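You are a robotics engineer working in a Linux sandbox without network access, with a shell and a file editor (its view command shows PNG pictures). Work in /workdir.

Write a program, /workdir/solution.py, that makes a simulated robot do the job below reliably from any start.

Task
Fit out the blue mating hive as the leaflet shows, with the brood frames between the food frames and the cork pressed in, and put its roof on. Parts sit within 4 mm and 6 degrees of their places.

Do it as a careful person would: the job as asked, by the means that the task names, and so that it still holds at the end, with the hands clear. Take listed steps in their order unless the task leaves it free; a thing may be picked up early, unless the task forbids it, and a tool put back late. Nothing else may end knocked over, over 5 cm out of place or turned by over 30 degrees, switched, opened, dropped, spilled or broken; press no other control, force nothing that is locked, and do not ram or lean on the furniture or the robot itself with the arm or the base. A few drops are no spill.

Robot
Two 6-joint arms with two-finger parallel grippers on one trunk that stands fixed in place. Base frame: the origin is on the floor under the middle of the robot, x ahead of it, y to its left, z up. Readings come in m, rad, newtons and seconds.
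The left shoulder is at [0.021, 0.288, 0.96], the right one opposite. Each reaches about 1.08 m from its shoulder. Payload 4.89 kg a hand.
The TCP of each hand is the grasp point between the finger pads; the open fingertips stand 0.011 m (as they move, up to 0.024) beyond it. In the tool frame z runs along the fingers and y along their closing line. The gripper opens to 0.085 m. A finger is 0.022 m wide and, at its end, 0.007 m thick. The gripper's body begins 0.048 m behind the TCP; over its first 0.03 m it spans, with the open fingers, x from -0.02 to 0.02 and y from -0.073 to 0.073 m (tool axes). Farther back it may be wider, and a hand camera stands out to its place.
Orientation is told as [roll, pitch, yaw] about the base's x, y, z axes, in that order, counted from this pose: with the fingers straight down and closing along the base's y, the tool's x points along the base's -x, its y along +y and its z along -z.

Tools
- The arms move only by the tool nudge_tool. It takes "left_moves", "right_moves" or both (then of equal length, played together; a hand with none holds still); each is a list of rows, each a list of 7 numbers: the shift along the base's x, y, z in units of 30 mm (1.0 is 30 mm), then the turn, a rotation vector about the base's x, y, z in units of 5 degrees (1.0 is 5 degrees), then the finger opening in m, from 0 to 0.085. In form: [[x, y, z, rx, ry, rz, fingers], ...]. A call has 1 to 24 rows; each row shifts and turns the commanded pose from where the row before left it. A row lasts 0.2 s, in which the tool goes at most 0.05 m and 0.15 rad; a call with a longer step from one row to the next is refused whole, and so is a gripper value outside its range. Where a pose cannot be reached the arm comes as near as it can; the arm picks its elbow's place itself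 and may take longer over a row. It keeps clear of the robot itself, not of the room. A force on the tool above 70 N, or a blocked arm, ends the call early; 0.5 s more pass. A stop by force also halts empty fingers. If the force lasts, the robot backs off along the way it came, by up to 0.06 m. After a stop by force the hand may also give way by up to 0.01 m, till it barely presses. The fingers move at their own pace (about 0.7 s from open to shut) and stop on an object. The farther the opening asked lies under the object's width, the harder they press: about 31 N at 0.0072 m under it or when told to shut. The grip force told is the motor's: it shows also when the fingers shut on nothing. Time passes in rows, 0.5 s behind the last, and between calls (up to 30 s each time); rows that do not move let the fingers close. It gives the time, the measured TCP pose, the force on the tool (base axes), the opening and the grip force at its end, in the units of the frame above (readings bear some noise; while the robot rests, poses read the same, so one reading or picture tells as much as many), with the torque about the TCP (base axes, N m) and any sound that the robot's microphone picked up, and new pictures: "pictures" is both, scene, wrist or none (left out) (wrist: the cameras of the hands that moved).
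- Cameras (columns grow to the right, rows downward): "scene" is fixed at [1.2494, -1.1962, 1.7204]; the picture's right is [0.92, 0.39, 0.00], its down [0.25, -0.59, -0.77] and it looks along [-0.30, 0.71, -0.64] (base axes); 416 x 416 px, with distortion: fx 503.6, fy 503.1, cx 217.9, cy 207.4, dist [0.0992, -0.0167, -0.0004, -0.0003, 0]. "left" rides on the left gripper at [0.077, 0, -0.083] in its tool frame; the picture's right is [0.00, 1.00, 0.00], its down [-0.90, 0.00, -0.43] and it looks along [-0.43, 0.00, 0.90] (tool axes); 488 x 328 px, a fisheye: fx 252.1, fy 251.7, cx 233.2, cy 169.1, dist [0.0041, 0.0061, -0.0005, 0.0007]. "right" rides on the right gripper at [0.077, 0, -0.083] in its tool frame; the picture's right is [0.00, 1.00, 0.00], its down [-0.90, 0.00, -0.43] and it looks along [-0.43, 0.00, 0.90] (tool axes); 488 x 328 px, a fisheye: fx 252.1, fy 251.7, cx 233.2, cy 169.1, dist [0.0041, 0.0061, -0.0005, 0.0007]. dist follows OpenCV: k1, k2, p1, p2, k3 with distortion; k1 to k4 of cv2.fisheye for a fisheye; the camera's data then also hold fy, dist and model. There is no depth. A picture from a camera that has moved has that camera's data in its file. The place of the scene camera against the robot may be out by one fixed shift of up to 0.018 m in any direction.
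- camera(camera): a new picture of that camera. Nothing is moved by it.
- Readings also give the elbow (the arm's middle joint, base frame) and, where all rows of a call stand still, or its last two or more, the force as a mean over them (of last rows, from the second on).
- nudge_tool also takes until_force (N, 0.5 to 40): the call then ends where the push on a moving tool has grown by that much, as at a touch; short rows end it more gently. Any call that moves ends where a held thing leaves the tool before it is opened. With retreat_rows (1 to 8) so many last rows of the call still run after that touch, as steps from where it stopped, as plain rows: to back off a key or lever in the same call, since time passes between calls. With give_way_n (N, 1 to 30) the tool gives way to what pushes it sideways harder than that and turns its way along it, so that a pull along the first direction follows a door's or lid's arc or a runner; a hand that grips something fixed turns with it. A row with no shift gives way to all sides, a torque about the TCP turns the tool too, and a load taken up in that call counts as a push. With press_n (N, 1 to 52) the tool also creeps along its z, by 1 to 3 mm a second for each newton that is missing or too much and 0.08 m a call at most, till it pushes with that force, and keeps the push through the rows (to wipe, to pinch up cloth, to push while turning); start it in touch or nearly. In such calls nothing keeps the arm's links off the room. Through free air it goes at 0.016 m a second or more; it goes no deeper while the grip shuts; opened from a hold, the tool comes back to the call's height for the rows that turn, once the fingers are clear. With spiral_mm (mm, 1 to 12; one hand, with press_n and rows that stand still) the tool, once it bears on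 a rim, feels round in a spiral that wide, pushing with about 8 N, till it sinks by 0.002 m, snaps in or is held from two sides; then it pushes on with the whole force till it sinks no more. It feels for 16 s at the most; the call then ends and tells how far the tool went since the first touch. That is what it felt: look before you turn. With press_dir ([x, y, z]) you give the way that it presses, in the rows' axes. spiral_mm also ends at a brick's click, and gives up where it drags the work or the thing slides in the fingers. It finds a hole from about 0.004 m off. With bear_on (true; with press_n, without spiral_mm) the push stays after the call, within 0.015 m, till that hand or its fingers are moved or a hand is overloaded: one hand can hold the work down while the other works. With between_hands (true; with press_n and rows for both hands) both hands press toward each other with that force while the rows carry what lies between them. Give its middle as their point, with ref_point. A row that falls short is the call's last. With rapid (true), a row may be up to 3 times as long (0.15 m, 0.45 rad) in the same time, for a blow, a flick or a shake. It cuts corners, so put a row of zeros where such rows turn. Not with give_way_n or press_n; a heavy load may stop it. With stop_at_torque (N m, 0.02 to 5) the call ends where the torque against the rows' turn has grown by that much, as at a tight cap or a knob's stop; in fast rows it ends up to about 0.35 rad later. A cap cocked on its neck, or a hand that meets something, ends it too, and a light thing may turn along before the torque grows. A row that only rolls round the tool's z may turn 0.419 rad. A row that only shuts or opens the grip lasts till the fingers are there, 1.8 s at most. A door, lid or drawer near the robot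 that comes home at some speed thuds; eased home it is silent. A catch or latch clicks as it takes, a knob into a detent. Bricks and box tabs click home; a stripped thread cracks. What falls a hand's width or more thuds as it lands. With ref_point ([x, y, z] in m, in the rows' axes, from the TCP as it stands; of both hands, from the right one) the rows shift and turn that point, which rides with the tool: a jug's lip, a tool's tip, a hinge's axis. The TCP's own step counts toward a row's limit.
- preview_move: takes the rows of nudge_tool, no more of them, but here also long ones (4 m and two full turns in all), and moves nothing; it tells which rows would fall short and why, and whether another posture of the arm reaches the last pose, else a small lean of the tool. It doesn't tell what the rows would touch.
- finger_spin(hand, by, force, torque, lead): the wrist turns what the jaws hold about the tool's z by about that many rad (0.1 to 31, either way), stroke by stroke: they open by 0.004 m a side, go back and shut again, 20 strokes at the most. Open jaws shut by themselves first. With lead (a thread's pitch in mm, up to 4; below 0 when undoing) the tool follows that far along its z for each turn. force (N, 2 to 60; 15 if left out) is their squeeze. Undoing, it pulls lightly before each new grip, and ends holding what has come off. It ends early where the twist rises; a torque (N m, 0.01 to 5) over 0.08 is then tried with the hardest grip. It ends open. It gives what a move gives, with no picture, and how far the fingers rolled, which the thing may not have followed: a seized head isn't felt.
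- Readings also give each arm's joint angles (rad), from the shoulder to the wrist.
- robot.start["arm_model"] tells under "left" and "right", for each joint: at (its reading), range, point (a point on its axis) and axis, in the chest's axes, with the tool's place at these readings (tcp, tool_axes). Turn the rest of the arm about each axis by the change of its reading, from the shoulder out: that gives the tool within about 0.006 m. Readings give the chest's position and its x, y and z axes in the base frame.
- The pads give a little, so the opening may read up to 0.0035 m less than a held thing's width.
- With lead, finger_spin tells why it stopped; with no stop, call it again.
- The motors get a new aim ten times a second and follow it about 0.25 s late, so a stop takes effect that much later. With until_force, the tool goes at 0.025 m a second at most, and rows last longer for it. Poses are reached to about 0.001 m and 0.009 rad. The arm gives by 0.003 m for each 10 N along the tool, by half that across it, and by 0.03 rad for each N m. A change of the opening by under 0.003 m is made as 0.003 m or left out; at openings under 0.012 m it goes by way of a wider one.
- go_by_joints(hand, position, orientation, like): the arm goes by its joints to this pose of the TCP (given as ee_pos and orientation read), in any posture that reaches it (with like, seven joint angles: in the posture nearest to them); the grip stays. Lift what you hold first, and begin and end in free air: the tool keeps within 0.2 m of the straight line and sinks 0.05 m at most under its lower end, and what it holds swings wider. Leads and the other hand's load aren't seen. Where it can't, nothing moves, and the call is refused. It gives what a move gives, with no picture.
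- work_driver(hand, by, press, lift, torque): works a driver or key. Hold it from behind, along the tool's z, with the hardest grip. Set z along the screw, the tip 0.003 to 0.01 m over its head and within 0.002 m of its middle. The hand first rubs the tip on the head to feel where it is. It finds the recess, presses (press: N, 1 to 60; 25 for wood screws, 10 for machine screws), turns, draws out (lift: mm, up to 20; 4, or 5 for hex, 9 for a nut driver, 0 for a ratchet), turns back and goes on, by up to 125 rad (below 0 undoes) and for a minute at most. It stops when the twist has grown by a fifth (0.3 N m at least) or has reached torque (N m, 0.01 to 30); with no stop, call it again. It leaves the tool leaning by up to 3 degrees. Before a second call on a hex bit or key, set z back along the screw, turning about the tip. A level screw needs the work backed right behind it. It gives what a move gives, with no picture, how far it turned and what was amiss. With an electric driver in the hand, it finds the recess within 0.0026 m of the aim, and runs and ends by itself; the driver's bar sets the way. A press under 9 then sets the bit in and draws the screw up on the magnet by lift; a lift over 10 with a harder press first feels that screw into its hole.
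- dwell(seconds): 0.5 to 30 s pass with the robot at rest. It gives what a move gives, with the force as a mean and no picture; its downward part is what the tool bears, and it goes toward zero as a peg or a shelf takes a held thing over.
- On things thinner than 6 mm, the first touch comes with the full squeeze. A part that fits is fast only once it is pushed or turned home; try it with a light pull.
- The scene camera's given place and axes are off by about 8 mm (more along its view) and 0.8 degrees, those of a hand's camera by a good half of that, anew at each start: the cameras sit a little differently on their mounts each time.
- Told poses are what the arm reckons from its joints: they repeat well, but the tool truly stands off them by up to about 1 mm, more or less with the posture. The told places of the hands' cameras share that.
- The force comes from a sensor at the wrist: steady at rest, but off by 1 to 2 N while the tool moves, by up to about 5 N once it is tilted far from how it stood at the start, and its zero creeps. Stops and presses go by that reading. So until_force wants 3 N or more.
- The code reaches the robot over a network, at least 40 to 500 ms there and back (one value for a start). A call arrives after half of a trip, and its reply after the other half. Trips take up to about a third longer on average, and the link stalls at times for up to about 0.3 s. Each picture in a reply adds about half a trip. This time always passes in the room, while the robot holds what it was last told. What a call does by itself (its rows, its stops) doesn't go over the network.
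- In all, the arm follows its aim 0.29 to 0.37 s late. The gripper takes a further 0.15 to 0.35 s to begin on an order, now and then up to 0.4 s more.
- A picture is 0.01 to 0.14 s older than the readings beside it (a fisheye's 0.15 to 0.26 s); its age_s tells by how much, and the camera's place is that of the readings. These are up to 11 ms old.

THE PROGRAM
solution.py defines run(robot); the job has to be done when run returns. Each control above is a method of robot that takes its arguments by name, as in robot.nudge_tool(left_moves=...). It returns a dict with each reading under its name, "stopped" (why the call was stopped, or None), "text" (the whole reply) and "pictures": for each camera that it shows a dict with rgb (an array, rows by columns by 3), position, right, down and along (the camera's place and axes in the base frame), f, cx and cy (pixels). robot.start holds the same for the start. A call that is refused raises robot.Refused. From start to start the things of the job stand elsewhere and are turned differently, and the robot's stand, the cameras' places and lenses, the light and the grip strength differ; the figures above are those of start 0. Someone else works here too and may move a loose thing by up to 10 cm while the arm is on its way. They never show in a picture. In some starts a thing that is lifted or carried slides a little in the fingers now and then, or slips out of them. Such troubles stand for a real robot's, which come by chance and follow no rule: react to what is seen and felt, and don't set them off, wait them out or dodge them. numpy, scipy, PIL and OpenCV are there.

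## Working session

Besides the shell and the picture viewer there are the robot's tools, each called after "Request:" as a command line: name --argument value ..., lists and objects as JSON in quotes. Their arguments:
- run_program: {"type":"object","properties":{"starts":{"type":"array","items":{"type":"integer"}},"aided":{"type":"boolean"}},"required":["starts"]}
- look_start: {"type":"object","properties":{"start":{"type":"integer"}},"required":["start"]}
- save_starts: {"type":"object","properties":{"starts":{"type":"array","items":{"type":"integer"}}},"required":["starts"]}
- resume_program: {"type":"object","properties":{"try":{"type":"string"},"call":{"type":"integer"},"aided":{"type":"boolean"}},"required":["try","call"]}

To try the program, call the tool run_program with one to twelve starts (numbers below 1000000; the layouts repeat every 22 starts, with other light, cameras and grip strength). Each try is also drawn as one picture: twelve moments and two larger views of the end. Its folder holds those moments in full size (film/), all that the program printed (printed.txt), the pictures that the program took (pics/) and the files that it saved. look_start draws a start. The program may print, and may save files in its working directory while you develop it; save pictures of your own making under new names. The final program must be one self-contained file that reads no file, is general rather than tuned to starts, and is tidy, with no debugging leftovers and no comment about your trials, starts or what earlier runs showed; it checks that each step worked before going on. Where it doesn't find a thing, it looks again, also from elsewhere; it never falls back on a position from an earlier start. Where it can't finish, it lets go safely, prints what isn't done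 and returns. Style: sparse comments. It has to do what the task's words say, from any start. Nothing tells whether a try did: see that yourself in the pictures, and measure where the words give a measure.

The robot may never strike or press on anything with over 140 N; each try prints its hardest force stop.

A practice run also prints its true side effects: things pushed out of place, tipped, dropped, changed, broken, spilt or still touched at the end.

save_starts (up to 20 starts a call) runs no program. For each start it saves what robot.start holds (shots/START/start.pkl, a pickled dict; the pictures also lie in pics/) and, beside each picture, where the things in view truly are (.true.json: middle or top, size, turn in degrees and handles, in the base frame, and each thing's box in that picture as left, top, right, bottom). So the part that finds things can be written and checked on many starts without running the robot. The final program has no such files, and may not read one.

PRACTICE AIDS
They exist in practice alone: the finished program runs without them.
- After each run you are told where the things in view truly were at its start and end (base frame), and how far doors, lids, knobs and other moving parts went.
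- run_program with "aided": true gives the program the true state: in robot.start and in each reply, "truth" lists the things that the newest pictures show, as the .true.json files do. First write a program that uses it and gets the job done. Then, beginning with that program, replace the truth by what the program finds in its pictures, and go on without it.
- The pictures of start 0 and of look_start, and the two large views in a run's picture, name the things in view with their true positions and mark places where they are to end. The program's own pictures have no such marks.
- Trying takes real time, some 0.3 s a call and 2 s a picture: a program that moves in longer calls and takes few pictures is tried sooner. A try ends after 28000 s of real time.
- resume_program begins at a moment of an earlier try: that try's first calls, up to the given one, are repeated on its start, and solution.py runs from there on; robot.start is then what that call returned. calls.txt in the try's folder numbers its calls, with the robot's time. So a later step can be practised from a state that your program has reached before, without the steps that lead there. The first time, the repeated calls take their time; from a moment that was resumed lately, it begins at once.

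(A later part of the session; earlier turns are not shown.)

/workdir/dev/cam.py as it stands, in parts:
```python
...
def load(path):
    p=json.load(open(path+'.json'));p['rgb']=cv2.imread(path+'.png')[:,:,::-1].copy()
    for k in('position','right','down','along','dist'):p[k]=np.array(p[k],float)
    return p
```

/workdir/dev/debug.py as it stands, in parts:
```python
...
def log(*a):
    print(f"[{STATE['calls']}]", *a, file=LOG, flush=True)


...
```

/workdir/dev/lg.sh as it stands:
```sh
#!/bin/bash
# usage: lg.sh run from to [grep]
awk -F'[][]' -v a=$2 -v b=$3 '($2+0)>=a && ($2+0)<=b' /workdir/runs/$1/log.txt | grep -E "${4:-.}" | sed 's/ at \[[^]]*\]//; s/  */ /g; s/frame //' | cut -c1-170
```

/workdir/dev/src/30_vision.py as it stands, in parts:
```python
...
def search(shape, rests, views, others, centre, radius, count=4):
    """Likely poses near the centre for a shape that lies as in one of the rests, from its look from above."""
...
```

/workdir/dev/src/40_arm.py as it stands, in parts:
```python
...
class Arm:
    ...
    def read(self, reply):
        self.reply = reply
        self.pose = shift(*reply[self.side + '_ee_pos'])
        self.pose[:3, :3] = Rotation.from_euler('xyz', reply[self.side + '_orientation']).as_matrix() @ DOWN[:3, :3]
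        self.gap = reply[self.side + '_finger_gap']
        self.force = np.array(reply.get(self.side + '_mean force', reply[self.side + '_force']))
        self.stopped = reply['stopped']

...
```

Request:
run_program --starts '[188,191]' --aided true

```text
start 188: the program ran to its end; ended at 1146 s after 380 calls; force stops 0; side effects: none; picture: runs/036_start188/film.png
truly, at the start (base frame, m): hive body middle [0.718, -0.356, 0.809], turned 107.0 degrees; frame feeder middle [0.644, -0.146, 0.813], turned -42.0 degrees; queen excluder middle [0.61, -0.116, 0.811], turned -42.0 degrees; food frame middle [0.496, -0.015, 0.814], turned -42.0 degrees; brood frame middle [0.554, -0.067, 0.814], turned -42.0 degrees; brood frame middle [0.584, -0.092, 0.814], turned -42.0 degrees; food frame middle [0.525, -0.041, 0.814], turned -42.0 degrees; feeder lid middle [0.545, -0.248, 0.764], turned 165.0 degrees; entrance slide middle [0.464, -0.173, 0.786], turned -42.0 degrees; inner cover middle [0.946, -0.628, 0.765], turned -64.0 degrees; queen cell holder middle [0.489, -0.139, 0.769], turned 142.0 degrees; hive roof middle [1.096, -0.555, 0.782], turned -64.0 degrees; vent cork middle [0.429, -0.095, 0.762], turned -42.0 degrees; frame rack middle [0.537, -0.124, 0.795], turned -42.0 degrees
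truly, at the end (base frame, m): hive body middle [0.718, -0.356, 0.809], turned 107.0 degrees; frame feeder middle [0.725, -0.426, 0.817], turned 107.0 degrees; queen excluder middle [0.718, -0.4, 0.815], turned 107.0 degrees; food frame middle [0.684, -0.291, 0.818], turned 107.0 degrees; brood frame middle [0.693, -0.321, 0.818], turned 107.0 degrees; brood frame middle [0.702, -0.35, 0.818], turned 107.0 degrees; food frame middle [0.712, -0.38, 0.818], turned 107.0 degrees; feeder lid middle [0.726, -0.426, 0.856], turned -73.0 degrees; entrance slide middle [0.771, -0.34, 0.788], turned 107.0 degrees; inner cover middle [0.946, -0.628, 0.765], turned -64.0 degrees; queen cell holder middle [0.496, -0.129, 0.769], turned 139.0 degrees; hive roof middle [1.096, -0.555, 0.782], turned -64.0 degrees; vent cork middle [0.437, -0.084, 0.762], turned -44.0 degrees; frame rack middle [0.544, -0.117, 0.795], turned -44.0 degrees
Stopped: test over. Not fitted: inner cover, queen cell holder, cork, roof.

start 191: the program ran to its end; ended at 822 s after 229 calls; force stops 0; side effects: none; picture: runs/036_start191/film.png
truly, at the start (base frame, m): hive body middle [0.817, -0.305, 0.809], turned -24.0 degrees; frame feeder middle [0.686, -0.184, 0.813], turned -45.0 degrees; queen excluder middle [0.653, -0.151, 0.811], turned -45.0 degrees; food frame middle [0.546, -0.044, 0.814], turned -45.0 degrees; brood frame middle [0.601, -0.099, 0.814], turned -45.0 degrees; brood frame middle [0.629, -0.126, 0.814], turned -45.0 degrees; food frame middle [0.573, -0.071, 0.814], turned -45.0 degrees; feeder lid middle [0.512, -0.29, 0.762], turned -39.0 degrees; entrance slide middle [0.504, -0.2, 0.786], turned -45.0 degrees; inner cover middle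 [0.889, -0.618, 0.765], turned -51.0 degrees; queen cell holder middle [0.422, -0.083, 0.761], turned -87.0 degrees; hive roof middle [1.018, -0.514, 0.782], turned -51.0 degrees; vent cork middle [0.474, -0.12, 0.762], turned -45.0 degrees; frame rack middle [0.58, -0.155, 0.795], turned -45.0 degrees
truly, at the end (base frame, m): hive body middle [0.817, -0.305, 0.809], turned -24.0 degrees; frame feeder middle [0.759, -0.265, 0.817], turned -24.0 degrees; queen excluder middle [0.783, -0.276, 0.815], turned -24.0 degrees; food frame middle [0.888, -0.324, 0.818], turned -25.0 degrees; brood frame middle [0.86, -0.311, 0.818], turned -24.0 degrees; brood frame middle [0.832, -0.297, 0.818], turned -24.0 degrees; food frame middle [0.803, -0.284, 0.818], turned -24.0 degrees; feeder lid middle [0.76, -0.265, 0.856], turned 156.0 degrees; entrance slide middle [0.794, -0.356, 0.788], turned -25.0 degrees; inner cover middle [0.889, -0.618, 0.765], turned -51.0 degrees; queen cell holder middle [0.422, -0.083, 0.761], turned -87.0 degrees; hive roof middle [1.018, -0.514, 0.782], turned -51.0 degrees; vent cork middle [0.474, -0.12, 0.762], turned -45.0 degrees; frame rack middle [0.58, -0.155, 0.795], turned -45.0 degrees
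Stopped: test over. Not fitted: inner cover, queen cell holder, cork, roof.
```

Request:
run_program --starts '[192,193,194,195,196,197,198,199]' --aided true

```text
start 192: the program ran to its end; ended at 1311 s after 314 calls; force stops 0; side effects: none; picture: runs/037_start192/film.png
truly, at the start (base frame, m): hive body middle [0.786, -0.298, 0.809], turned 112.0 degrees; frame feeder middle [0.721, -0.078, 0.813], turned -45.0 degrees; queen excluder middle [0.689, -0.045, 0.811], turned -45.0 degrees; food frame middle [0.581, 0.062, 0.814], turned -45.0 degrees; brood frame middle [0.636, 0.007, 0.814], turned -45.0 degrees; brood frame middle [0.664, -0.02, 0.814], turned -45.0 degrees; food frame middle [0.609, 0.035, 0.814], turned -45.0 degrees; feeder lid middle [0.622, -0.167, 0.764], turned 68.0 degrees; entrance slide middle [0.54, -0.094, 0.786], turned -45.0 degrees; inner cover middle [1.017, -0.582, 0.765], turned -34.0 degrees; queen cell holder middle [0.541, -0.184, 0.761], turned 154.0 degrees; hive roof middle [1.073, -0.389, 0.782], turned -43.0 degrees; vent cork middle [0.509, -0.014, 0.762], turned -45.0 degrees; frame rack middle [0.615, -0.049, 0.795], turned -45.0 degrees
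truly, at the end (base frame, m): hive body middle [0.786, -0.298, 0.809], turned 112.0 degrees; frame feeder middle [0.8, -0.368, 0.817], turned 112.0 degrees; queen excluder middle [0.789, -0.343, 0.815], turned 112.0 degrees; food frame middle [0.748, -0.237, 0.818], turned 112.0 degrees; brood frame middle [0.758, -0.265, 0.818], turned 112.0 degrees; brood frame middle [0.771, -0.294, 0.818], turned 112.0 degrees; food frame middle [0.782, -0.323, 0.818], turned -68.0 degrees; feeder lid middle [0.8, -0.368, 0.856], turned 112.0 degrees; entrance slide middle [0.838, -0.278, 0.788], turned 112.0 degrees; inner cover middle [1.017, -0.582, 0.765], turned -34.0 degrees; queen cell holder middle [0.541, -0.184, 0.761], turned 154.0 degrees; hive roof middle [1.073, -0.389, 0.782], turned -43.0 degrees; vent cork middle [0.509, -0.014, 0.762], turned -45.0 degrees; frame rack middle [0.615, -0.049, 0.795], turned -45.0 degrees
Stopped: test over. Not fitted: inner cover, queen cell holder, cork, roof.

start 193: the program ran to its end; ended at 1253 s after 311 calls; force stops 0; side effects: none; picture: runs/037_start193/film.png
truly, at the start (base frame, m): hive body middle [0.747, -0.303, 0.809], turned 32.0 degrees; frame feeder middle [0.686, -0.113, 0.813], turned -45.0 degrees; queen excluder middle [0.653, -0.08, 0.811], turned -45.0 degrees; food frame middle [0.546, 0.027, 0.814], turned -45.0 degrees; brood frame middle [0.601, -0.028, 0.814], turned -45.0 degrees; brood frame middle [0.629, -0.056, 0.814], turned -45.0 degrees; food frame middle [0.573, -0.001, 0.814], turned -45.0 degrees; feeder lid middle [0.515, -0.215, 0.763], turned -53.0 degrees; entrance slide middle [0.504, -0.129, 0.786], turned -45.0 degrees; inner cover middle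 [0.882, -0.564, 0.765], turned 136.0 degrees; queen cell holder middle [0.693, 0.014, 0.761], turned -128.0 degrees; hive roof middle [1.04, -0.441, 0.782], turned -46.0 degrees; vent cork middle [0.474, -0.049, 0.762], turned -45.0 degrees; frame rack middle [0.58, -0.085, 0.795], turned -45.0 degrees
truly, at the end (base frame, m): hive body middle [0.747, -0.305, 0.809], turned 31.0 degrees; frame feeder middle [0.68, -0.329, 0.817], turned 31.0 degrees; queen excluder middle [0.704, -0.316, 0.815], turned 31.0 degrees; food frame middle [0.736, -0.144, 0.76], turned 118.0 degrees; brood frame middle [0.775, -0.272, 0.818], turned 31.0 degrees; brood frame middle [0.749, -0.288, 0.818], turned 31.0 degrees; food frame middle [0.723, -0.304, 0.818], turned -149.0 degrees; feeder lid middle [0.68, -0.329, 0.856], turned 30.0 degrees; entrance slide middle [0.775, -0.352, 0.788], turned 31.0 degrees; inner cover middle [0.882, -0.564, 0.765], turned 136.0 degrees; queen cell holder middle [0.693, 0.014, 0.761], turned -128.0 degrees; hive roof middle [1.04, -0.441, 0.782], turned -46.0 degrees; vent cork middle [0.474, -0.049, 0.762], turned -45.0 degrees; frame rack middle [0.58, -0.084, 0.795], turned -45.0 degrees
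SKIPPED too many tries
Stopped: test over. Not fitted: inner cover, queen cell holder, cork, roof.

start 194: the program ran to its end; ended at 1441 s after 283 calls; force stops 0; side effects: none; picture: runs/037_start194/film.png
truly, at the start (base frame, m): hive body middle [0.803, -0.426, 0.809], turned -26.0 degrees; frame feeder middle [0.721, -0.219, 0.813], turned -45.0 degrees; queen excluder middle [0.689, -0.187, 0.811], turned -45.0 degrees; food frame middle [0.581, -0.079, 0.814], turned -45.0 degrees; brood frame middle [0.636, -0.134, 0.814], turned -45.0 degrees; brood frame middle [0.664, -0.162, 0.814], turned -45.0 degrees; food frame middle [0.609, -0.107, 0.814], turned -45.0 degrees; feeder lid middle [0.6, -0.334, 0.764], turned 117.0 degrees; entrance slide middle [0.54, -0.235, 0.786], turned -45.0 degrees; inner cover middle [0.967, -0.671, 0.765], turned -41.0 degrees; queen cell holder middle [0.66, -0.025, 0.761], turned 102.0 degrees; hive roof middle [1.075, -0.546, 0.782], turned -41.0 degrees; vent cork middle [0.509, -0.136, 0.762], turned 150.0 degrees; frame rack middle [0.615, -0.191, 0.795], turned -45.0 degrees
truly, at the end (base frame, m): hive body middle [0.803, -0.426, 0.809], turned -26.0 degrees; frame feeder middle [0.746, -0.384, 0.817], turned -26.0 degrees; queen excluder middle [0.77, -0.394, 0.815], turned -26.0 degrees; food frame middle [0.679, -0.167, 0.855], turned -42.0 degrees; brood frame middle [0.845, -0.432, 0.818], turned -26.0 degrees; brood frame middle [0.818, -0.418, 0.818], turned -26.0 degrees; food frame middle [0.79, -0.404, 0.818], turned -26.0 degrees; feeder lid middle [0.747, -0.384, 0.856], turned -26.0 degrees; entrance slide middle [0.779, -0.476, 0.788], turned -26.0 degrees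; inner cover middle [0.967, -0.671, 0.765], turned -41.0 degrees; queen cell holder middle [0.66, -0.025, 0.761], turned 102.0 degrees; hive roof middle [1.075, -0.546, 0.782], turned -41.0 degrees; vent cork middle [0.51, -0.135, 0.762], turned 150.0 degrees; frame rack middle [0.616, -0.19, 0.795], turned -45.0 degrees
SKIPPED too many tries
Stopped: test over. Not fitted: inner cover, queen cell holder, cork, roof.

start 195: the program ran to its end; ended at 475 s after 172 calls; force stops 0; side effects: none; picture: runs/037_start195/film.png
truly, at the start (base frame, m): hive body middle [0.82, -0.333, 0.809], turned 33.0 degrees; frame feeder middle [0.719, -0.166, 0.813], turned -45.0 degrees; queen excluder middle [0.687, -0.133, 0.811], turned -45.0 degrees; food frame middle [0.58, -0.025, 0.814], turned -45.0 degrees; brood frame middle [0.635, -0.08, 0.814], turned -45.0 degrees; brood frame middle [0.662, -0.108, 0.814], turned -45.0 degrees; food frame middle [0.607, -0.052, 0.814], turned -45.0 degrees; feeder lid middle [0.603, -0.298, 0.764], turned -86.0 degrees; entrance slide middle [0.537, -0.181, 0.786], turned -45.0 degrees; inner cover middle [0.95, -0.583, 0.765], turned -47.0 degrees; queen cell holder middle [0.785, -0.091, 0.761], turned -107.0 degrees; hive roof middle [1.084, -0.481, 0.782], turned -41.0 degrees; vent cork middle [0.502, -0.112, 0.762], turned 93.0 degrees; frame rack middle [0.613, -0.137, 0.795], turned -45.0 degrees
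truly, at the end (base frame, m): hive body middle [0.82, -0.333, 0.809], turned 33.0 degrees; frame feeder middle [0.754, -0.361, 0.817], turned 33.0 degrees; queen excluder middle [0.776, -0.346, 0.815], turned 34.0 degrees; food frame middle [0.873, -0.283, 0.818], turned 33.0 degrees; brood frame middle [0.847, -0.3, 0.818], turned 33.0 degrees; brood frame middle [0.821, -0.317, 0.818], turned 33.0 degrees; food frame middle [0.795, -0.334, 0.818], turned 34.0 degrees; feeder lid middle [0.754, -0.361, 0.856], turned -147.0 degrees; entrance slide middle [0.851, -0.379, 0.788], turned 33.0 degrees; inner cover middle [0.95, -0.583, 0.765], turned -47.0 degrees; queen cell holder middle [0.785, -0.091, 0.761], turned -107.0 degrees; hive roof middle [1.084, -0.481, 0.782], turned -41.0 degrees; vent cork middle [0.502, -0.112, 0.762], turned 93.0 degrees; frame rack middle [0.613, -0.137, 0.795], turned -45.0 degrees
Stopped: test over. Not fitted: inner cover, queen cell holder, cork, roof.

start 196: the program ran to its end; ended at 1373 s after 318 calls; force stops 0; side effects: none; picture: runs/037_start196/film.png
truly, at the start (base frame, m): hive body middle [0.81, -0.406, 0.809], turned 27.0 degrees; frame feeder middle [0.681, -0.19, 0.813], turned -43.0 degrees; queen excluder middle [0.647, -0.158, 0.811], turned -43.0 degrees; food frame middle [0.536, -0.055, 0.814], turned -43.0 degrees; brood frame middle [0.593, -0.108, 0.814], turned -43.0 degrees; brood frame middle [0.622, -0.134, 0.814], turned -43.0 degrees; food frame middle [0.565, -0.081, 0.814], turned -43.0 degrees; feeder lid middle [0.6, -0.27, 0.764], turned 138.0 degrees; entrance slide middle [0.5, -0.212, 0.786], turned -43.0 degrees; inner cover middle [0.932, -0.643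, 0.765], turned 132.0 degrees; queen cell holder middle [0.562, -0.216, 0.769], turned 61.0 degrees; hive roof middle [1.093, -0.55, 0.782], turned -57.0 degrees; vent cork middle [0.467, -0.133, 0.762], turned -43.0 degrees; frame rack middle [0.574, -0.165, 0.795], turned -43.0 degrees; yellow t-shirt middle [0.866, 0.199, 0.777], its own corners (two of the hem, then the upper outer ends) [[0.845, 0.172, 0.747], [0.877, 0.186, 0.746], [0.97, 0.182, 0.746], [0.78, 0.251, 0.75]], the middle of its top edge [0.88, 0.245, 0.747], 19% lying open
truly, at the end (base frame, m): hive body middle [0.807, -0.405, 0.809], turned 28.0 degrees; frame feeder middle [0.738, -0.427, 0.817], turned 28.0 degrees; queen excluder middle [0.763, -0.414, 0.815], turned -152.0 degrees; food frame middle [0.864, -0.36, 0.818], turned 28.0 degrees; brood frame middle [0.837, -0.375, 0.818], turned -152.0 degrees; brood frame middle [0.809, -0.389, 0.818], turned -152.0 degrees; food frame middle [0.782, -0.404, 0.818], turned 28.0 degrees; feeder lid middle [0.738, -0.427, 0.86], turned -152.0 degrees; entrance slide middle [0.833, -0.455, 0.788], turned 28.0 degrees; inner cover middle [0.932, -0.643, 0.765], turned 132.0 degrees; queen cell holder middle [0.564, -0.214, 0.769], turned 62.0 degrees; hive roof middle [1.093, -0.55, 0.782], turned -57.0 degrees; vent cork middle [0.468, -0.133, 0.762], turned -42.0 degrees; frame rack middle [0.576, -0.163, 0.795], turned -42.0 degrees
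Stopped: test over. Not fitted: inner cover, queen cell holder, cork, roof.

start 197: the program ran to its end; ended at 1441 s after 308 calls; force stops 0; side effects: none; picture: runs/037_start197/film.png
truly, at the start (base frame, m): hive body middle [0.846, -0.29, 0.809], turned 29.0 degrees; frame feeder middle [0.675, -0.11, 0.813], turned -42.0 degrees; queen excluder middle [0.641, -0.08, 0.811], turned -42.0 degrees; food frame middle [0.527, 0.022, 0.814], turned -42.0 degrees; brood frame middle [0.586, -0.03, 0.814], turned -42.0 degrees; brood frame middle [0.615, -0.056, 0.814], turned -42.0 degrees; food frame middle [0.556, -0.004, 0.814], turned -42.0 degrees; feeder lid middle [0.569, -0.181, 0.764], turned -38.0 degrees; entrance slide middle [0.494, -0.137, 0.786], turned -42.0 degrees; inner cover middle [0.938, -0.594, 0.765], turned -51.0 degrees; queen cell holder middle [0.666, 0.038, 0.761], turned -143.0 degrees; hive roof middle [1.059, -0.465, 0.782], turned -53.0 degrees; vent cork middle [0.46, -0.058, 0.762], turned -42.0 degrees; frame rack middle [0.567, -0.088, 0.795], turned -42.0 degrees
truly, at the end (base frame, m): hive body middle [0.845, -0.29, 0.809], turned 30.0 degrees; frame feeder middle [0.778, -0.313, 0.817], turned 30.0 degrees; queen excluder middle [0.801, -0.3, 0.815], turned 30.0 degrees; food frame middle [0.69, -0.022, 0.763], turned 170.0 degrees; brood frame middle [0.875, -0.259, 0.818], turned 30.0 degrees; brood frame middle [0.847, -0.273, 0.818], turned 30.0 degrees; food frame middle [0.82, -0.288, 0.818], turned 30.0 degrees; feeder lid middle [0.778, -0.313, 0.856], turned -150.0 degrees; entrance slide middle [0.872, -0.338, 0.788], turned 30.0 degrees; inner cover middle [0.938, -0.594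, 0.765], turned -51.0 degrees; queen cell holder middle [0.663, 0.096, 0.761], turned 147.0 degrees; hive roof middle [1.059, -0.465, 0.782], turned -53.0 degrees; vent cork middle [0.474, -0.112, 0.754], turned -52.0 degrees; frame rack middle [0.701, -0.104, 0.795], turned -43.0 degrees
SKIPPED too many tries
Stopped: test over. Not fitted: inner cover, queen cell holder, cork, roof.

start 198: the program ran to its end; ended at 455 s after 168 calls; force stops 0; side effects: none; picture: runs/037_start198/film.png
truly, at the start (base frame, m): hive body middle [0.867, -0.251, 0.809], turned 109.0 degrees; frame feeder middle [0.721, -0.078, 0.813], turned -45.0 degrees; queen excluder middle [0.689, -0.045, 0.811], turned -45.0 degrees; food frame middle [0.581, 0.062, 0.814], turned -45.0 degrees; brood frame middle [0.636, 0.007, 0.814], turned -45.0 degrees; brood frame middle [0.664, -0.02, 0.814], turned -45.0 degrees; food frame middle [0.609, 0.035, 0.814], turned -45.0 degrees; feeder lid middle [0.643, -0.207, 0.763], turned -22.0 degrees; entrance slide middle [0.54, -0.094, 0.786], turned -45.0 degrees; inner cover middle [0.978, -0.548, 0.765], turned -48.0 degrees; queen cell holder middle [0.45, -0.058, 0.769], turned -98.0 degrees; hive roof middle [1.101, -0.437, 0.782], turned -48.0 degrees; vent cork middle [0.509, -0.014, 0.762], turned -45.0 degrees; frame rack middle [0.615, -0.049, 0.795], turned -45.0 degrees
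truly, at the end (base frame, m): hive body middle [0.866, -0.251, 0.809], turned 109.0 degrees; frame feeder middle [0.876, -0.322, 0.817], turned 109.0 degrees; queen excluder middle [0.867, -0.296, 0.815], turned 109.0 degrees; food frame middle [0.831, -0.188, 0.818], turned 109.0 degrees; brood frame middle [0.841, -0.217, 0.818], turned 109.0 degrees; brood frame middle [0.85, -0.247, 0.818], turned 109.0 degrees; food frame middle [0.861, -0.276, 0.818], turned 109.0 degrees; feeder lid middle [0.875, -0.321, 0.856], turned 109.0 degrees; entrance slide middle [0.919, -0.234, 0.788], turned 109.0 degrees; inner cover middle [0.978, -0.548, 0.765], turned -48.0 degrees; queen cell holder middle [0.45, -0.058, 0.769], turned -98.0 degrees; hive roof middle [1.101, -0.437, 0.782], turned -48.0 degrees; vent cork middle [0.509, -0.014, 0.762], turned -45.0 degrees; frame rack middle [0.615, -0.049, 0.795], turned -45.0 degrees
Stopped: test over. Not fitted: inner cover, queen cell holder, cork, roof.

start 199: the program ran to its end; ended at 7061 s after 2499 calls; force stops 0; side effects: none; picture: runs/037_start199/film.png
truly, at the start (base frame, m): hive body middle [0.851, -0.188, 0.809], turned 147.0 degrees; frame feeder middle [0.721, -0.078, 0.813], turned -45.0 degrees; queen excluder middle [0.689, -0.045, 0.811], turned -45.0 degrees; food frame middle [0.581, 0.062, 0.814], turned -45.0 degrees; brood frame middle [0.636, 0.007, 0.814], turned -45.0 degrees; brood frame middle [0.664, -0.021, 0.814], turned -45.0 degrees; food frame middle [0.609, 0.035, 0.814], turned -45.0 degrees; feeder lid middle [0.6, -0.199, 0.764], turned 145.0 degrees; entrance slide middle [0.54, -0.094, 0.786], turned -45.0 degrees; inner cover middle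 [1.065, -0.603, 0.765], turned -23.0 degrees; queen cell holder middle [0.614, -0.098, 0.769], turned 24.0 degrees; hive roof middle [1.13, -0.45, 0.782], turned -23.0 degrees; vent cork middle [0.509, -0.014, 0.762], turned -45.0 degrees; frame rack middle [0.615, -0.049, 0.795], turned -45.0 degrees
truly, at the end (base frame, m): hive body middle [0.835, -0.194, 0.809], turned 143.0 degrees; frame feeder middle [0.883, -0.246, 0.817], turned 143.0 degrees; queen excluder middle [0.808, -0.19, 0.776], turned -127.0 degrees; food frame middle [0.583, 0.064, 0.814], turned -46.0 degrees; brood frame middle [0.847, -0.387, 0.755], turned 24.0 degrees; brood frame middle [0.666, -0.016, 0.814], turned -45.0 degrees; food frame middle [0.609, 0.037, 0.814], turned -46.0 degrees; feeder lid middle [0.882, -0.246, 0.856], turned 143.0 degrees; entrance slide middle [0.868, -0.149, 0.788], turned 143.0 degrees; inner cover middle [1.065, -0.603, 0.765], turned -23.0 degrees; queen cell holder middle [0.614, -0.096, 0.769], turned 24.0 degrees; hive roof middle [1.13, -0.45, 0.782], turned -23.0 degrees; vent cork middle [0.51, -0.012, 0.762], turned -45.0 degrees; frame rack middle [0.616, -0.048, 0.795], turned -45.0 degrees
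SKIPPED too many tries
SKIPPED too many tries
SKIPPED too many tries
SKIPPED too many tries
SKIPPED too many tries
Stopped: test over. Not fitted: inner cover, queen cell holder, cork, roof.
```

```bash
cd /workdir; python3 dev/sum.py 036; python3 dev/sum.py 037
```

```text
036_start188 |sefofr INJ@178 <slip@178> found@199(e12,t2) |sefofr 106 106 105 105 105 104 105 105 104 104 105 104 103 105 104 <second food does not go in@286> 78 78 77 77 78 77 77 77 77 setdown@322 found@335(e1,t100) noplan |sefofr -86 setdown@349 <second food regr@349> found@360(e1,t89) FAILED
036_start191 |fibrfr <slip@86> found@101(e3,t0) |fibrfr 0 <slip@125> found@144(e2,t0) |fifofr 3 0 <slip@188> found@204(e1,t0) FAILED
037_start192 |sebrfr INJ@114 <slip@114> found@132(e0,t0) |fifofr INJ@158 <slip@158> found@178(e1,t89) noplan |fifofr -87 setdown@193 <first food regr@193> found@202(e2,t89) |sefofr INJ@237 <slip@237> found@266(e2,t89) noplan |sefofr -86 setdown@280 <second food regr@280> found@291(e1,t89) FAILED
037_start193 |fifofr INJ@149 <slip@149> found@164(e1,t90) |fifofr 6 6 6 8 7 6 6 10 8 10 6 |sefofr INJ@235 <slip@235> found@253(e1,t88) noplan <nogrip second food@253> found@264(e1,t88) noplan <nogrip second food@264> found@275(e1,t88) noplan <nogrip second food@275> found@286(e1,t88) noplan <nogrip second food@286> found@297(e1,t88) noplan <nogrip second food@297> found@307(e1,t88) noplan <nogrip second food@307> <<too many tries@309>> <<too many tries@309>> FAILED
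037_start194 |fifofr INJ@137 <slip@137> found@153(e1,t0) |sefofr INJ@178 <slip@178> found@192(e16,t0) noplan <nogrip second food@192> found@206(e17,t0) noplan <nogrip second food@206> found@236(e13,t0) noplan <nogrip second food@236> found@250(e14,t0) noplan <nogrip second food@250> found@266(e16,t0) noplan <nogrip second food@266> found@280(e16,t0) noplan <nogrip second food@280> <<too many tries@282>> <<too many tries@282>> FAILED
037_start195  FAILED
037_start196 |quex INJ@85 <slip@85> found@101(e1,t88) |fibrfr INJ@129 <slip@129> found@144(e2,t0) |sebrfr INJ@171 <slip@171> found@189(e1,t85) noplan push <nogrip second brood@199> found@212(e2,t89) noplan push <nogrip second brood@222> found@234(e1,t89) noplan |sebrfr -90 setdown@248 <second brood regr@248> found@260(e1,t89) FAILED
037_start197 |sefofr INJ@145 <slip@145> found@160(e1,t89) noplan push <nogrip second food@170> found@180(e1,t89) noplan push <nogrip second food@190> found@200(e1,t89) |sefofr <slip@209> found@251(e1,t78) noplan <second food notgr@258> found@269(e1,t89) noplan push <nogrip second food@279> found@294(e1,t89) noplan push <nogrip second food@304> <<too many tries@306>> <<too many tries@306>> FAILED
037_start198  FAILED
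037_start199 |quex INJ@77 <slip@77> found@112(e235,t69) noplan <nogrip queen excluder@112> found@122(e244,t69) noplan <nogrip queen excluder@122> found@137(e259,t69) noplan <nogrip queen excluder@137> found@150(e254,t69) noplan <nogrip queen excluder@150> found@164(e264,t69) noplan <nogrip queen excluder@164> found@178(e273,t69) noplan <nogrip queen excluder@178> <<too many tries@180>> <<too many tries@180>> |fibrfr INJ@189 <slip@189> found@204(e2,t86) noplan |fibrfr -52 setdown@218 <first brood regr@218> found@227(e1,t89) <first brood gone@229> found@247(e1,t89) |fibrfr 27 29 27 27 27 29 29 29 28 28 28 27 27 29 28 <first brood does not go in@323> -89 setdown@332 found@343(e1,t89) |fibrfr 27 28 29 27 28 29 29 28 30 29 30 29 28 29 30 <first brood does not go in@425> -89 setdown@434 found@446(e1,t89) |fibrfr 27 28 27 27 27 29 29 29 27 28 26 27 27 29 29 <first brood does not go in@520> -89 setdown@529 found@540(e1,t89) |fibrfr 27 28 29 28 27 29 29 29 29 29 29 27 28 30 30 <first brood does not go in@618> -89 setdown@627 <<too many tries@629>> <<too many tries@629>> |sebrfr INJ@638 <slip@638> found@653(e1,t0) |sebrfr 28 29 29 28 27 29 29 29 29 29 29 28 28 29 29 <second brood does not go in@735> -5 setdown@743 found@754(e1,t0) |sebrfr 27 28 26 27 28 29 29 28 27 28 28 27 27 29 28 <second brood does not go in@828> -6 setdown@836 found@847(e1,t0) |sebrfr 27 29 29 28 27 29 30 29 29 29 29 27 28 29 29 <second brood does not go in@920> -4 setdown@928 found@939(e1,t0) |sebrfr 27 28 26 28 27 28 28 28 26 28 26 27 27 29 29 <second brood does not go in@1019> 62 -6 setdown@1030 found@1042(e1,t0) |sebrfr 28 29 27 28 28 29 29 29 30 29 29 27 27 29 29 <second brood does not go in@1119> -4 setdown@1127 found@1139(e1,t0) |sebrfr 29 29 27 27 29 29 28 29 29 29 27 27 28 29 29 <second brood does not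 go in@1219> -5 setdown@1227 <<too many tries@1229>> <<too many tries@1229>> |fifofr 23 24 24 24 24 24 24 24 24 24 24 24 24 24 23 <first food does not go in@1317> -4 setdown@1325 |fifofr 23 22 23 23 22 22 23 23 23 23 22 23 22 23 23 <first food does not go in@1418> -5 setdown@1426 found@1437(e2,t0) |fifofr 24 24 23 24 24 24 24 24 24 24 23 24 24 23 24 <first food does not go in@1525> -4 setdown@1533 found@1546(e2,t0) |fifofr 23 22 23 23 23 23 23 23 23 23 23 23 23 22 23 <first food does not go in@1621> -5 setdown@1629 found@1640(e2,t0) |fifofr 24 24 24 24 24 24 24 24 23 24 24 24 24 24 23 <first food does not go in@1721> -4 setdown@1729 found@1741(e1,t0) |fifofr 23 23 24 23 23 23 24 24 29 30 23 23 23 24 24 <first food does not go in@1828> -5 setdown@1836 found@1847(e2,t0) |fifofr 24 24 24 24 24 24 24 24 24 24 23 24 24 24 24 <first food does not go in@1925> -4 setdown@1933 <<too many tries@1935>> <<too many tries@1935>> |sefofr INJ@1944 <slip@1944> found@1959(e2,t0) noplan |sefofr 65 2 1 0 setdown@1981 <second food regr@1981> found@1996(e1,t0) |sefofr 24 24 24 24 24 24 24 24 24 24 24 24 24 24 24 <second food does not go in@2073> -4 setdown@2081 found@2096(e1,t0) |sefofr 23 23 23 23 24 24 24 24 23 24 24 24 23 23 24 <second food does not go in@2177> -5 setdown@2185 found@2199(e2,t0) |sefofr 24 24 24 24 24 24 24 24 24 24 24 24 24 24 24 <second food does not go in@2277> -4 setdown@2285 found@2300(e2,t0) |sefofr 28 28 22 23 23 23 23 23 24 24 23 24 23 23 23 <second food does not go in@2384> -6 setdown@2392 found@2406(e1,t0) |sefofr 24 24 24 24 24 24 24 24 24 24 23 24 24 24 24 <second food does not go in@2488> -3 setdown@2496 <<too many tries@2498>> <<too many tries@2498>> FAILED
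```

```bash
cd /workdir; cat dev/p.py; python3 dev/p.py 3 1 0 037_start193:253:second\ food,rack 037_start194:192:second\ food,rack 037_start197:160:second\ food,rack 037_start199:112:excl,hive 036_start188:199:second\ food 037_start196:189:second\ brood,rack; dev/lg.sh 037_start196 45 75 | cut -c1-200
```

```text
exec(open('/workdir/dev/show.py').read())
# p.py cols zoom pad run:call:names ...
cols,z,pad=map(int,sys.argv[1:4]);ims=[]
for a in sys.argv[4:]:
    pat,call,names=a.split(':');r=Run(pat)
    for c in call.split(','):ims.append(pic(r,int(c),names.split(','),z=z,pad=pad,crop=pad>0))
tile(ims,cols)
[46] lower stopped True part-seat [ 0.2 -0.1 5.8] force [-1.5 0. 1. ]
[48] hold score 0.44 gap 2.9 slip [ 0.2 0.1 -2.4] [ 0.4 -0.4 -0.2] 0.3s yaw 27.8 tilt 0.3 | err [-0.7 1.4 0.2] dyaw -0.2 truetilt 1
[48] match hive True score 0.67 yaw 27.9 tilt 0.1 | err [-0.6 1.8 0. ] dyaw -0.1 truetilt 0
[50] lower stopped True part-seat [1.3 0. 7.1] force [-1.7 -0.4 -0.1]
[52] hold score 0.43 gap 2.9 slip [ 0.1 0. -2.4] [ 0.4 -0.5 -0.3] 0.3s yaw 27.9 tilt 0.4 | err [-1.3 1.7 0.8] dyaw -0.1 truetilt 1
[52] match hive True score 0.67 yaw 27.9 tilt 0.1 | err [-0.7 1.9 0.2] dyaw -0.1 truetilt 0
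[55] lower stopped True part-seat [-1.4 0.7 0.8] force [0.2 0.3 0.7]
[59] match hive True score 0.66 yaw 27.9 tilt 0.1 | err [-1.5 1.5 -0.1] dyaw -0.1 truetilt 0
[59] match feeder True score 0.30 yaw 28.2 tilt 0.5 | err [-0.2 0.1 1.3] dyaw 0.2 truetilt 0
[59] SEATED feeder 1.8 [-0.4 -0. 1.4]
[60] match feeder lid True score 0.52 yaw -41.6 tilt 2.6 | err [ 1.7 1.7 -3. ] dyaw 0.4 truetilt 0
[60] plan feeder lid w 12 grasp yaw 90 lean 0 tip [0. 0. 5.] seat yaw 0 way [-1. 0.9 30. ] 0.3s
[62] match feeder lid True score 0.56 yaw -41.7 tilt 2.8 | err [-0.5 0.6 -0.4] dyaw 0.3 truetilt 0
[62] match feeder lid True score 0.55 yaw -41.5 tilt 2.7 | err [-0.5 0.6 -0.4] dyaw 0.5 truetilt 0
[67] fetched feeder lid True gap 12.5
[68] hold score 0.62 gap 12.0 slip [-1.2 -0.3 0.9] [ 0.4 -0.2 -0.1] 0.3s yaw 28.3 tilt 0.2 | err [-1.1 2. -1.6] dyaw 0.3 truetilt 3
[68] match hive True score 0.68 yaw 27.9 tilt 0.0 | err [-1.3 1.7 -0.1] dyaw -0.1 truetilt 0
[68] match feeder True score 0.45 yaw 28.1 tilt 0.0 | err [-0.7 0.8 -0.1] dyaw 0.1 truetilt 0
[71] hold score 0.53 gap 12.0 slip [-1.2 0.2 1.3] [ 0.9 -0.7 -0.2] 0.3s yaw 28.4 tilt 0.9 | err [-1.3 1.7 -1.4] dyaw 0.4 truetilt 3
[71] match hive True score 0.65 yaw 27.9 tilt 0.1 | err [-1.3 1.6 0. ] dyaw -0.1 truetilt 0
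[71] match feeder True score 0.28 yaw 28.1 tilt 0.0 | err [-1.1 0.6 -0.1] dyaw 0.1 truetilt 0
[73] lower stopped True part-seat [-0.1 0. 2. ] force [-0.6 0.3 0.9]
```

View /workdir/view/m.png

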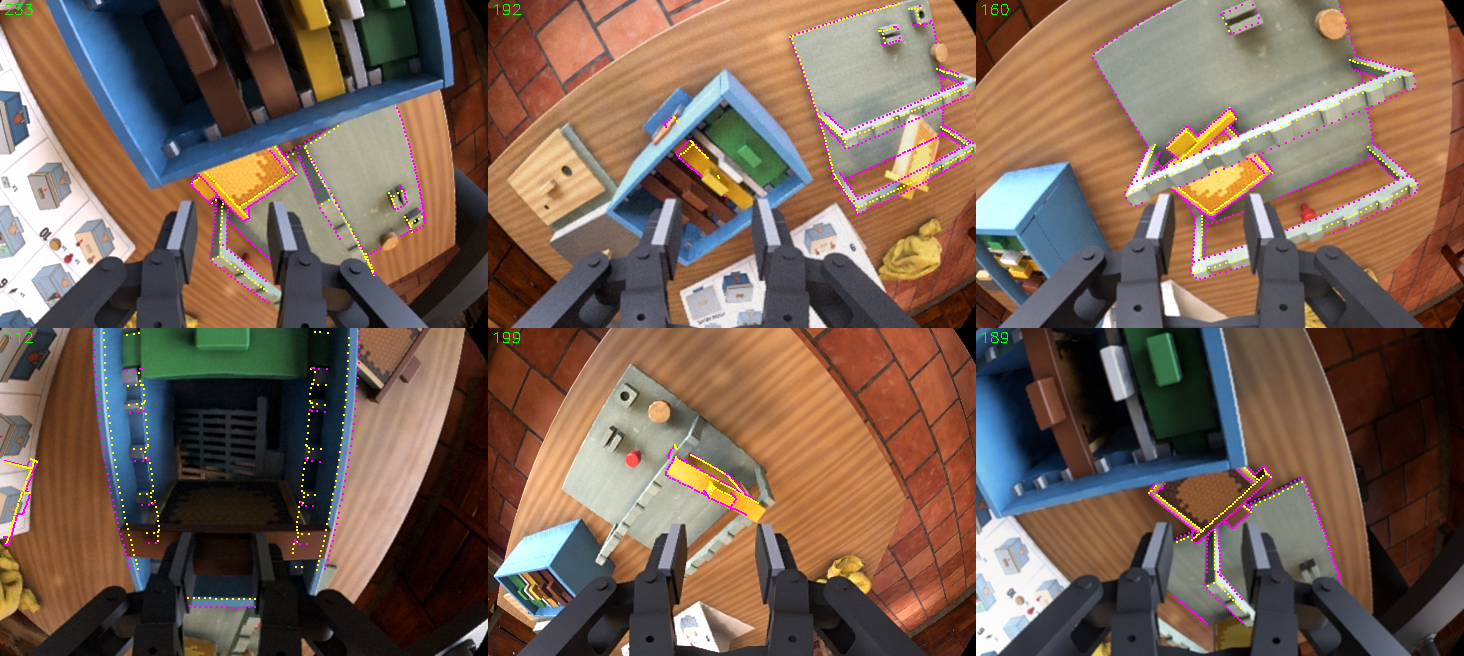

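```bash
cd /workdir; python3 - <<'EOF'
import glob,re
for d in sorted(glob.glob('runs/0[1-3]*')):
    try:L=open(d+'/log.txt').read().split('\n')
    except:continue
    last=None;inj=-9
    for i,l in enumerate(L):
        if 'fetched' in l:last=l
        if 'INJECT' in l:inj=i
        if 'left the tool' in l or ('!' in l and 'held' in l):
            if any('INJECT' in x for x in L[i:i+4]):continue
            nxt=next((x for x in L[i:i+400] if re.search(r'\] found |SEATED|fetched',x)),'')
            nm=re.search(r'fetched (.*) True',last or '')
            c=int(l.split(']')[0][1:]);c0=int(last.split(']')[0][1:]) if last else 0
            m=re.search(r'at \[(.*?)\].*truetilt (\d+)',nxt)
            print(d[5:],nm and nm[1],'+%d'%(c-c0),re.findall(r'\[[^\]]*\]',l)[2],'->',m.groups() if m else nxt[:40])
EOF
```

```text
016_start14 first food frame +1 [ 708.  -172.6 1003.2] -> 
018_start7 entrance slide +1 [ 922.8 -170.5  976.3] -> 
020_start7 queen excluder +18 [650.7  55.9 903.4] -> 
020_start7 queen excluder +62 [651.8  56.7 902.1] -> 
021_start5 queen excluder +18 [566.4 -80.  901.9] -> [95] fetched first brood frame True gap 
021_start7 cork +1 [645.6 -64.3 948. ] -> [216] fetched cork True gap 30.1
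022_start18 queen cell holder +1 [630.1 -69.6 984.7] -> (' 597 -231  761', '73')
022_start18 cork +1 [ 567.6 -176.3  893.5] -> (' 567 -210  765', '90')
022_start2 second brood frame +23 [574.1   0.1 903.5] -> ('573   0 814', '0')
022_start6 first food frame +1 [ 632.2  -87.2 1000.4] -> ('621 -71 763', '89')
022_start6 first food frame +85 [550.1  33.1 902.9] -> ('548  33 814', '0')
022_start8 cork +67 [ 778.6 -294.5  910.5] -> (' 765 -261  864', '75')
022_start8 cork +68 [ 774.5 -300.   966.8] -> (' 765 -261  864', '75')
023_start37 first food frame +20 [545.9 -44.9 902.6] -> ('544 -45 814', '0')
023_start38 first food frame +1 [ 608.5   30.9 1000.6] -> ('607  33 814', '0')
023_start38 second food frame +1 [ 586.2   56.4 1001.7] -> ('583  64 814', '0')
023_start9 feeder lid +1 [ 592.8 -184.7  926.9] -> [63] fetched feeder lid True gap 26.0
023_start9 second brood frame +1 [ 639.4   -1.7 1000.5] -> ('635   7 814', '0')
024_start47 second brood frame +1 [ 702.5  -94.2 1001.1] -> ('688 -73 803', '0')
025_start52 entrance slide +44 [ 716.1 -452.8  772.3] -> (' 690 -415  748', '90')
025_start52 entrance slide +1 [ 784.8 -453.5  966.2] -> (' 483 -277  778', '90')
027_start133 second brood frame +1 [ 778.4 -145.6 1000.5] -> ('709 -62 809', '34')
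027_start135 second brood frame +1 [ 725.5 -119.1 1000.7] -> (' 712 -100  803', '0')
027_start136 first brood frame +18 [631.9   0.9 902.2] -> ('632   2 814', '0')
027_start142 first food frame +1 [ 699.7  -53.  1000.3] -> ('695 -18 801', '26')
029_start148 first brood frame +1 [ 708.4 -135.4 1002.9] -> (' 833 -184  796', '159')
029_start148 first brood frame +1 [ 934.1 -201.3  923.4] -> (' 961 -181  797', '89')
031_start168 feeder +6 [ 806.3 -356.1  874.8] -> (' 799 -375  816', '0')
031_start168 feeder +7 [ 806.3 -356.   874.8] -> (' 799 -375  816', '0')
031_start173 second food frame +21 [ 947.1 -585.5  821.1] -> [179] fetched inner cover True gap 14.0
031_start174 inner cover +2 [ 915.7 -615.1  939.5] -> (' 933 -644  765', '0')
031_start177 queen cell holder +1 [ 632.9 -109.6  961.3] -> (' 621 -100  767', '0')
036_start191 first brood frame +1 [ 627.8 -125.2  934.4] -> (' 629 -123  814', '0')
036_start191 first brood frame +17 [601.8 -97.4 902.8] -> ('601 -96 814', '0')
036_start191 first food frame +21 [546.4 -43.2 901.4] -> ('547 -42 814', '0')
037_start197 second food frame +1 [ 847.6 -250.5 1004.2] -> ('699   0 784', '78')
```

```bash
cd /workdir; dev/lg.sh 037_start196 73 80 | cut -c1-170; python3 - <<'EOF'
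import pickle
D=pickle.load(open('/workdir/runs/037_start196/dumps.pkl','rb'))
last=None
for d in D:
    t=d['truth'].get('feeder lid')
    if t:
        k=(t[0]['centre'],t[0]['tilt'])
        if last is None or abs(k[0][2]-last[0][2])>.0009 or k[1]!=last[1]:print(d['call'],d['tag'],k)
        last=k
D=pickle.load(open('/workdir/runs/037_start197/dumps.pkl','rb'))
last=None
for d in D:
    t=d['truth'].get('frame rack')
    if t and d['call']>140:
        k=(t[0]['centre'][:2],t[0]['yaw'],[(x['centre'],x['yaw']) for x in d['truth']['food frame'] if x['centre'][2]<.81], (d['poses']['rack'][:2,3]*1000).round())
        if last is None or k[:3]!=last[:3]:print(d['call'],d['tag'],k)
        last=k
EOF
dev/lg.sh 037_start197 160 310 'push|!' | cut -c1-170;  dev/lg.sh 036_start188 199 222 | cut -c1-190
```

```text
[73] lower stopped True part-seat [-0.1 0. 2. ] force [-0.6 0.3 0.9]
[76] match hive True score 0.69 yaw 28.1 tilt 0.1 | err [-0.8 1.2 0. ] dyaw 0.1 truetilt 0
[76] match feeder lid True score 0.37 yaw 26.9 tilt 5.2 | err [-0.7 2.8 -2.7] dyaw -1.1 truetilt 4
[76] SEATED feeder lid 3.8 [ 0.6 0.4 -0.1]
[77] match queen excluder True score 0.45 yaw -42.6 tilt 0.3 | err [-0.8 -0.7 2.6] dyaw 0.4 truetilt 0
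[77] plan queen excluder w 30 grasp yaw 180 lean 0 tip [-0. 0. 12.] seat yaw 0 way [-0.1 -0.1 30. ] 0.1s
[78] match queen excluder True score 0.43 yaw -42.7 tilt 0.4 | err [-0.7 0.5 1.4] dyaw 0.3 truetilt 0
[78] match queen excluder True score 0.44 yaw -42.6 tilt 0.4 | err [-0.7 0.5 1.4] dyaw 0.4 truetilt 0
7 match rack ([0.6, -0.27, 0.764], 0)
68 hold feeder lid ([0.74, -0.425, 0.905], 3)
71 hold feeder lid ([0.741, -0.426, 0.873], 3)
76 match hive ([0.738, -0.427, 0.86], 4)
145 trouble ([0.568, -0.088], -42.0, [([0.649, -0.105, 0.763], 66.0)], array([568., -88.]))
170 trouble ([0.568, -0.088], -42.0, [([0.636, -0.086, 0.763], 64.0)], array([568., -91.]))
190 trouble ([0.568, -0.088], -42.0, [([0.635, -0.083, 0.763], 63.0)], array([569., -89.]))
209 trouble ([0.74, -0.152], -29.0, [], array([569., -90.]))
214 match hive ([0.729, -0.139], -33.0, [([0.706, -0.058, 0.787], 121.0)], array([569., -90.]))
222 rummage second food frame ([0.729, -0.133], -33.0, [([0.705, -0.052, 0.786], 121.0)], array([569., -90.]))
227 rummage second food frame ([0.729, -0.084], -32.0, [([0.698, 0.001, 0.784], 121.0)], array([569., -90.]))
258 trouble ([0.706, -0.099], -43.0, [([0.682, 0.011, 0.763], 171.0)], array([569., -90.]))
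279 trouble ([0.701, -0.104], -43.0, [([0.674, 0.0, 0.763], 172.0)], array([569., -90.]))
304 trouble ([0.701, -0.104], -43.0, [([0.69, -0.022, 0.763], 170.0)], array([ 703., -105.]))
[170] pushed second food [-37. 47.3 0. ]
[190] pushed second food [-38.6 45.9 0. ]
[209] ! stopped in row 24 (right hand): the held thing left the tool [ 0.6 -0.7 1.2] [ 847.6 -250.5 1004.2] []
[279] pushed second food [-52.1 -73.4 0. ]
[304] pushed second food [ 27.9 -28.7 0. ]
[199] rummage second food r0.03 n4 16s 
[199] 0.34 True yaw 143.5 tilt 18.4 | err [ -1.8 -12.1 -2. ] dyaw -1.5 truetilt 2 
[199] 0.33 False yaw -37.8 tilt 1.5 | err [-3.1 1.4 -1.5] dyaw -2.8 truetilt 2
[199] found second food True yaw 143.5 tilt 18.4 | err [ -1.8 -12.1 -2. ] dyaw -1.5 truetilt 2
[199] plan second food w 30 grasp yaw 180 lean 5 tip [ 0.6 -0. 10. ] seat yaw 0 way [ 62.1 -18.1 101.1] 0.1s
[200] match second food True score 0.78 yaw 145.3 tilt 9.0 | err [ 0.1 -2.2 -1.6] dyaw 0.3 truetilt 5
[200] match second food True score 0.58 yaw 145.7 tilt 11.8 | err [ 2.8 -2.6 -0.5] dyaw 0.7 truetilt 5
[206] fetched second food True gap 30.1
[207] hold score 0.35 gap 30.1 slip [-1.6 0.1 -0.2] [ 0.7 0.7 -0.8] 0.5s yaw 108.1 tilt 1.1 | err [ 2.7 -6.4 2.7] dyaw 0.1 truetilt 12
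[207] match hive True score 0.32 yaw 107.1 tilt 0.1 | err [ 0. -0.6 0.1] dyaw 0.1 truetilt 0
[211] hold score 0.33 gap 30.1 slip [-1.2 0.2 -1.1] [ 0.8 0.9 -0.7] 16.1s yaw 106.9 tilt 0.5 | err [ 1. -5.5 3.8] dyaw -0.1 truetilt 12
[211] match hive True score 0.31 yaw 107.4 tilt 0.1 | err [ 0.2 -0.2 -0.2] dyaw 0.4 truetilt 0
[213] lower stopped True part-seat [ -0.7 0. 105.8] force [-0.4 -0.6 1.1]
[215] hold score 0.32 gap 30.1 slip [-1.1 0.1 -1.2] [ 0.7 0.9 -0.7] 19.1s yaw 107.4 tilt 0.2 | err [ 1.8 -6. 3.3] dyaw 0.4 truetilt 11
[215] match hive True score 0.31 yaw 107.5 tilt 0.1 | err [ 0.4 -0. -0.2] dyaw 0.5 truetilt 0
[217] lower stopped True part-seat [ 0.2 1. 105.8] force [-0.3 -0.2 0.8]
[219] hold score 0.35 gap 30.1 slip [-1.9 0.3 0.1] [ 0.8 1.1 -0.7] 15.9s yaw 107.4 tilt 0.5 | err [ 2.3 -6.2 1.8] dyaw 0.4 truetilt 11
[219] match hive True score 0.33 yaw 107.6 tilt 0.1 | err [ 0.1 0.1 -0.1] dyaw 0.6 truetilt 0
```

```bash
cd /workdir; python3 - <<'EOF'
import glob,re,collections
import numpy as np
S=collections.defaultdict(list)
for d in sorted(glob.glob('runs/02[2-9]*')+glob.glob('runs/03*')):
    try:L=open(d+'/log.txt').read().split('\n')
    except:continue
    for i,l in enumerate(L):
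        if m:=re.search(r'\] (NOT )?SEATED (.*?) ([\d.]+) \[',l):
            k=re.search(r'tilt ([\d.]+) \| err.*truetilt (\d+)',L[i-1])
            low=next((x for x in L[i::-1] if 'lower stopped' in x),None)
            h=float(re.search(r'part-seat \[(.*?)\]',low)[1].split()[2]) if low else 0
            if k and not m[1]:S[m[2].replace('first ','').replace('second ','')].append((float(m[3]),float(k[1]),int(k[2]),h,d[5:]))
for n,v in S.items():
    a=np.array([x[:4] for x in v])
    print(n,len(v),'miss',np.percentile(a[:,0],[50,90,97,100]).round(1),'tilt',np.percentile(a[:,1],[50,90,97,100]).round(1),'true',np.percentile(a[:,2],[50,90,97,100]).round(1),'h',np.percentile(a[:,3],[3,50,90,97,100]).round(1))
    print('    ',[x for x in v if x[2]>=2][:6])
EOF
dev/lg.sh 037_start197 200 210 | cut -c1-190
```

```text
queen excluder 66 miss [1.3 2.  2.4 2.7] tilt [0.2 0.5 0.6 1. ] true [0. 0. 0. 0.] h [-0.8  0.1  0.5  1.   1.7]
     []
brood frame 134 miss [1.4 2.3 2.6 3.3] tilt [0.6 1.  1.1 1.3] true [0. 0. 0. 0.] h [-1.5 -0.1  0.6  1.2  2.8]
     []
food frame 128 miss [1.4 2.1 2.3 2.9] tilt [0.5 1.  1.2 1.3] true [0. 0. 0. 0.] h [-0.8  0.4  0.9  1.6  5.7]
     []
inner cover 57 miss [2.3 3.5 4.  4.1] tilt [0.6 0.9 1.2 1.4] true [0. 0. 0. 0.] h [-1.   0.3  1.7  1.9  2. ]
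     []
queen cell holder 55 miss [1.1 1.8 2.1 2.2] tilt [0.3 0.5 0.5 0.7] true [0. 0. 0. 0.] h [-1.5 -0.5  1.   1.4  1.9]
     []
feeder 68 miss [1.2 1.9 2.3 2.9] tilt [0.3 0.6 0.7 0.9] true [0. 0. 0. 0.] h [-0.8  0.4  1.1  1.9 24.1]
     []
feeder lid 68 miss [1.8 3.3 4.2 4.4] tilt [1.4 2.3 4.  5.9] true [0. 0. 0. 4.] h [-1.6  0.5  1.5  2.   2.9]
     [(3.8, 5.2, 4, 2.0, '037_start196')]
roof 51 miss [3.3 5.2 5.6 5.7] tilt [1.  1.7 2.1 2.7] true [0. 0. 0. 0.] h [-0.8  0.6  2.5  7.2  7.9]
     []
entrance slide 73 miss [0.8 1.4 1.6 1.9] tilt [0.3 0.5 0.6 0.8] true [0. 0. 0. 0.] h [23.1 24.1 24.5 24.7 24.9]
     []
[200] rummage second food r0.03 n3 18s 
[200] 0.50 True yaw -116.7 tilt 89.0 | err [ 0.2 -1.3 -0.1] dyaw 0.3 truetilt 89 
[200] 0.50 True yaw -116.7 tilt 89.0 | err [ 0.2 -1.3 -0. ] dyaw 0.3 truetilt 89
[200] found second food True yaw -116.7 tilt 89.0 | err [ 0.2 -1.3 -0.1] dyaw 0.3 truetilt 89
[200] plan second food w 30 grasp yaw 0 lean 40 tip [ 0.6 0. 16.2] seat yaw 0 way [ -52.7 -105.8 20.8] 0.3s
[202] match second food True score 0.61 yaw -116.0 tilt 87.4 | err [-0.8 -0. -2.2] dyaw 1.0 truetilt 89
[202] match second food True score 0.51 yaw -116.5 tilt 89.3 | err [-0.1 -1.3 -0.1] dyaw 0.5 truetilt 89
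[208] fetched second food True gap 30.0
[209] ! stopped in row 24 (right hand): the held thing left the tool [ 0.6 -0.7 1.2] [ 847.6 -250.5 1004.2] []
[209] attempt TROUBLE it slipped out of the fingers
```

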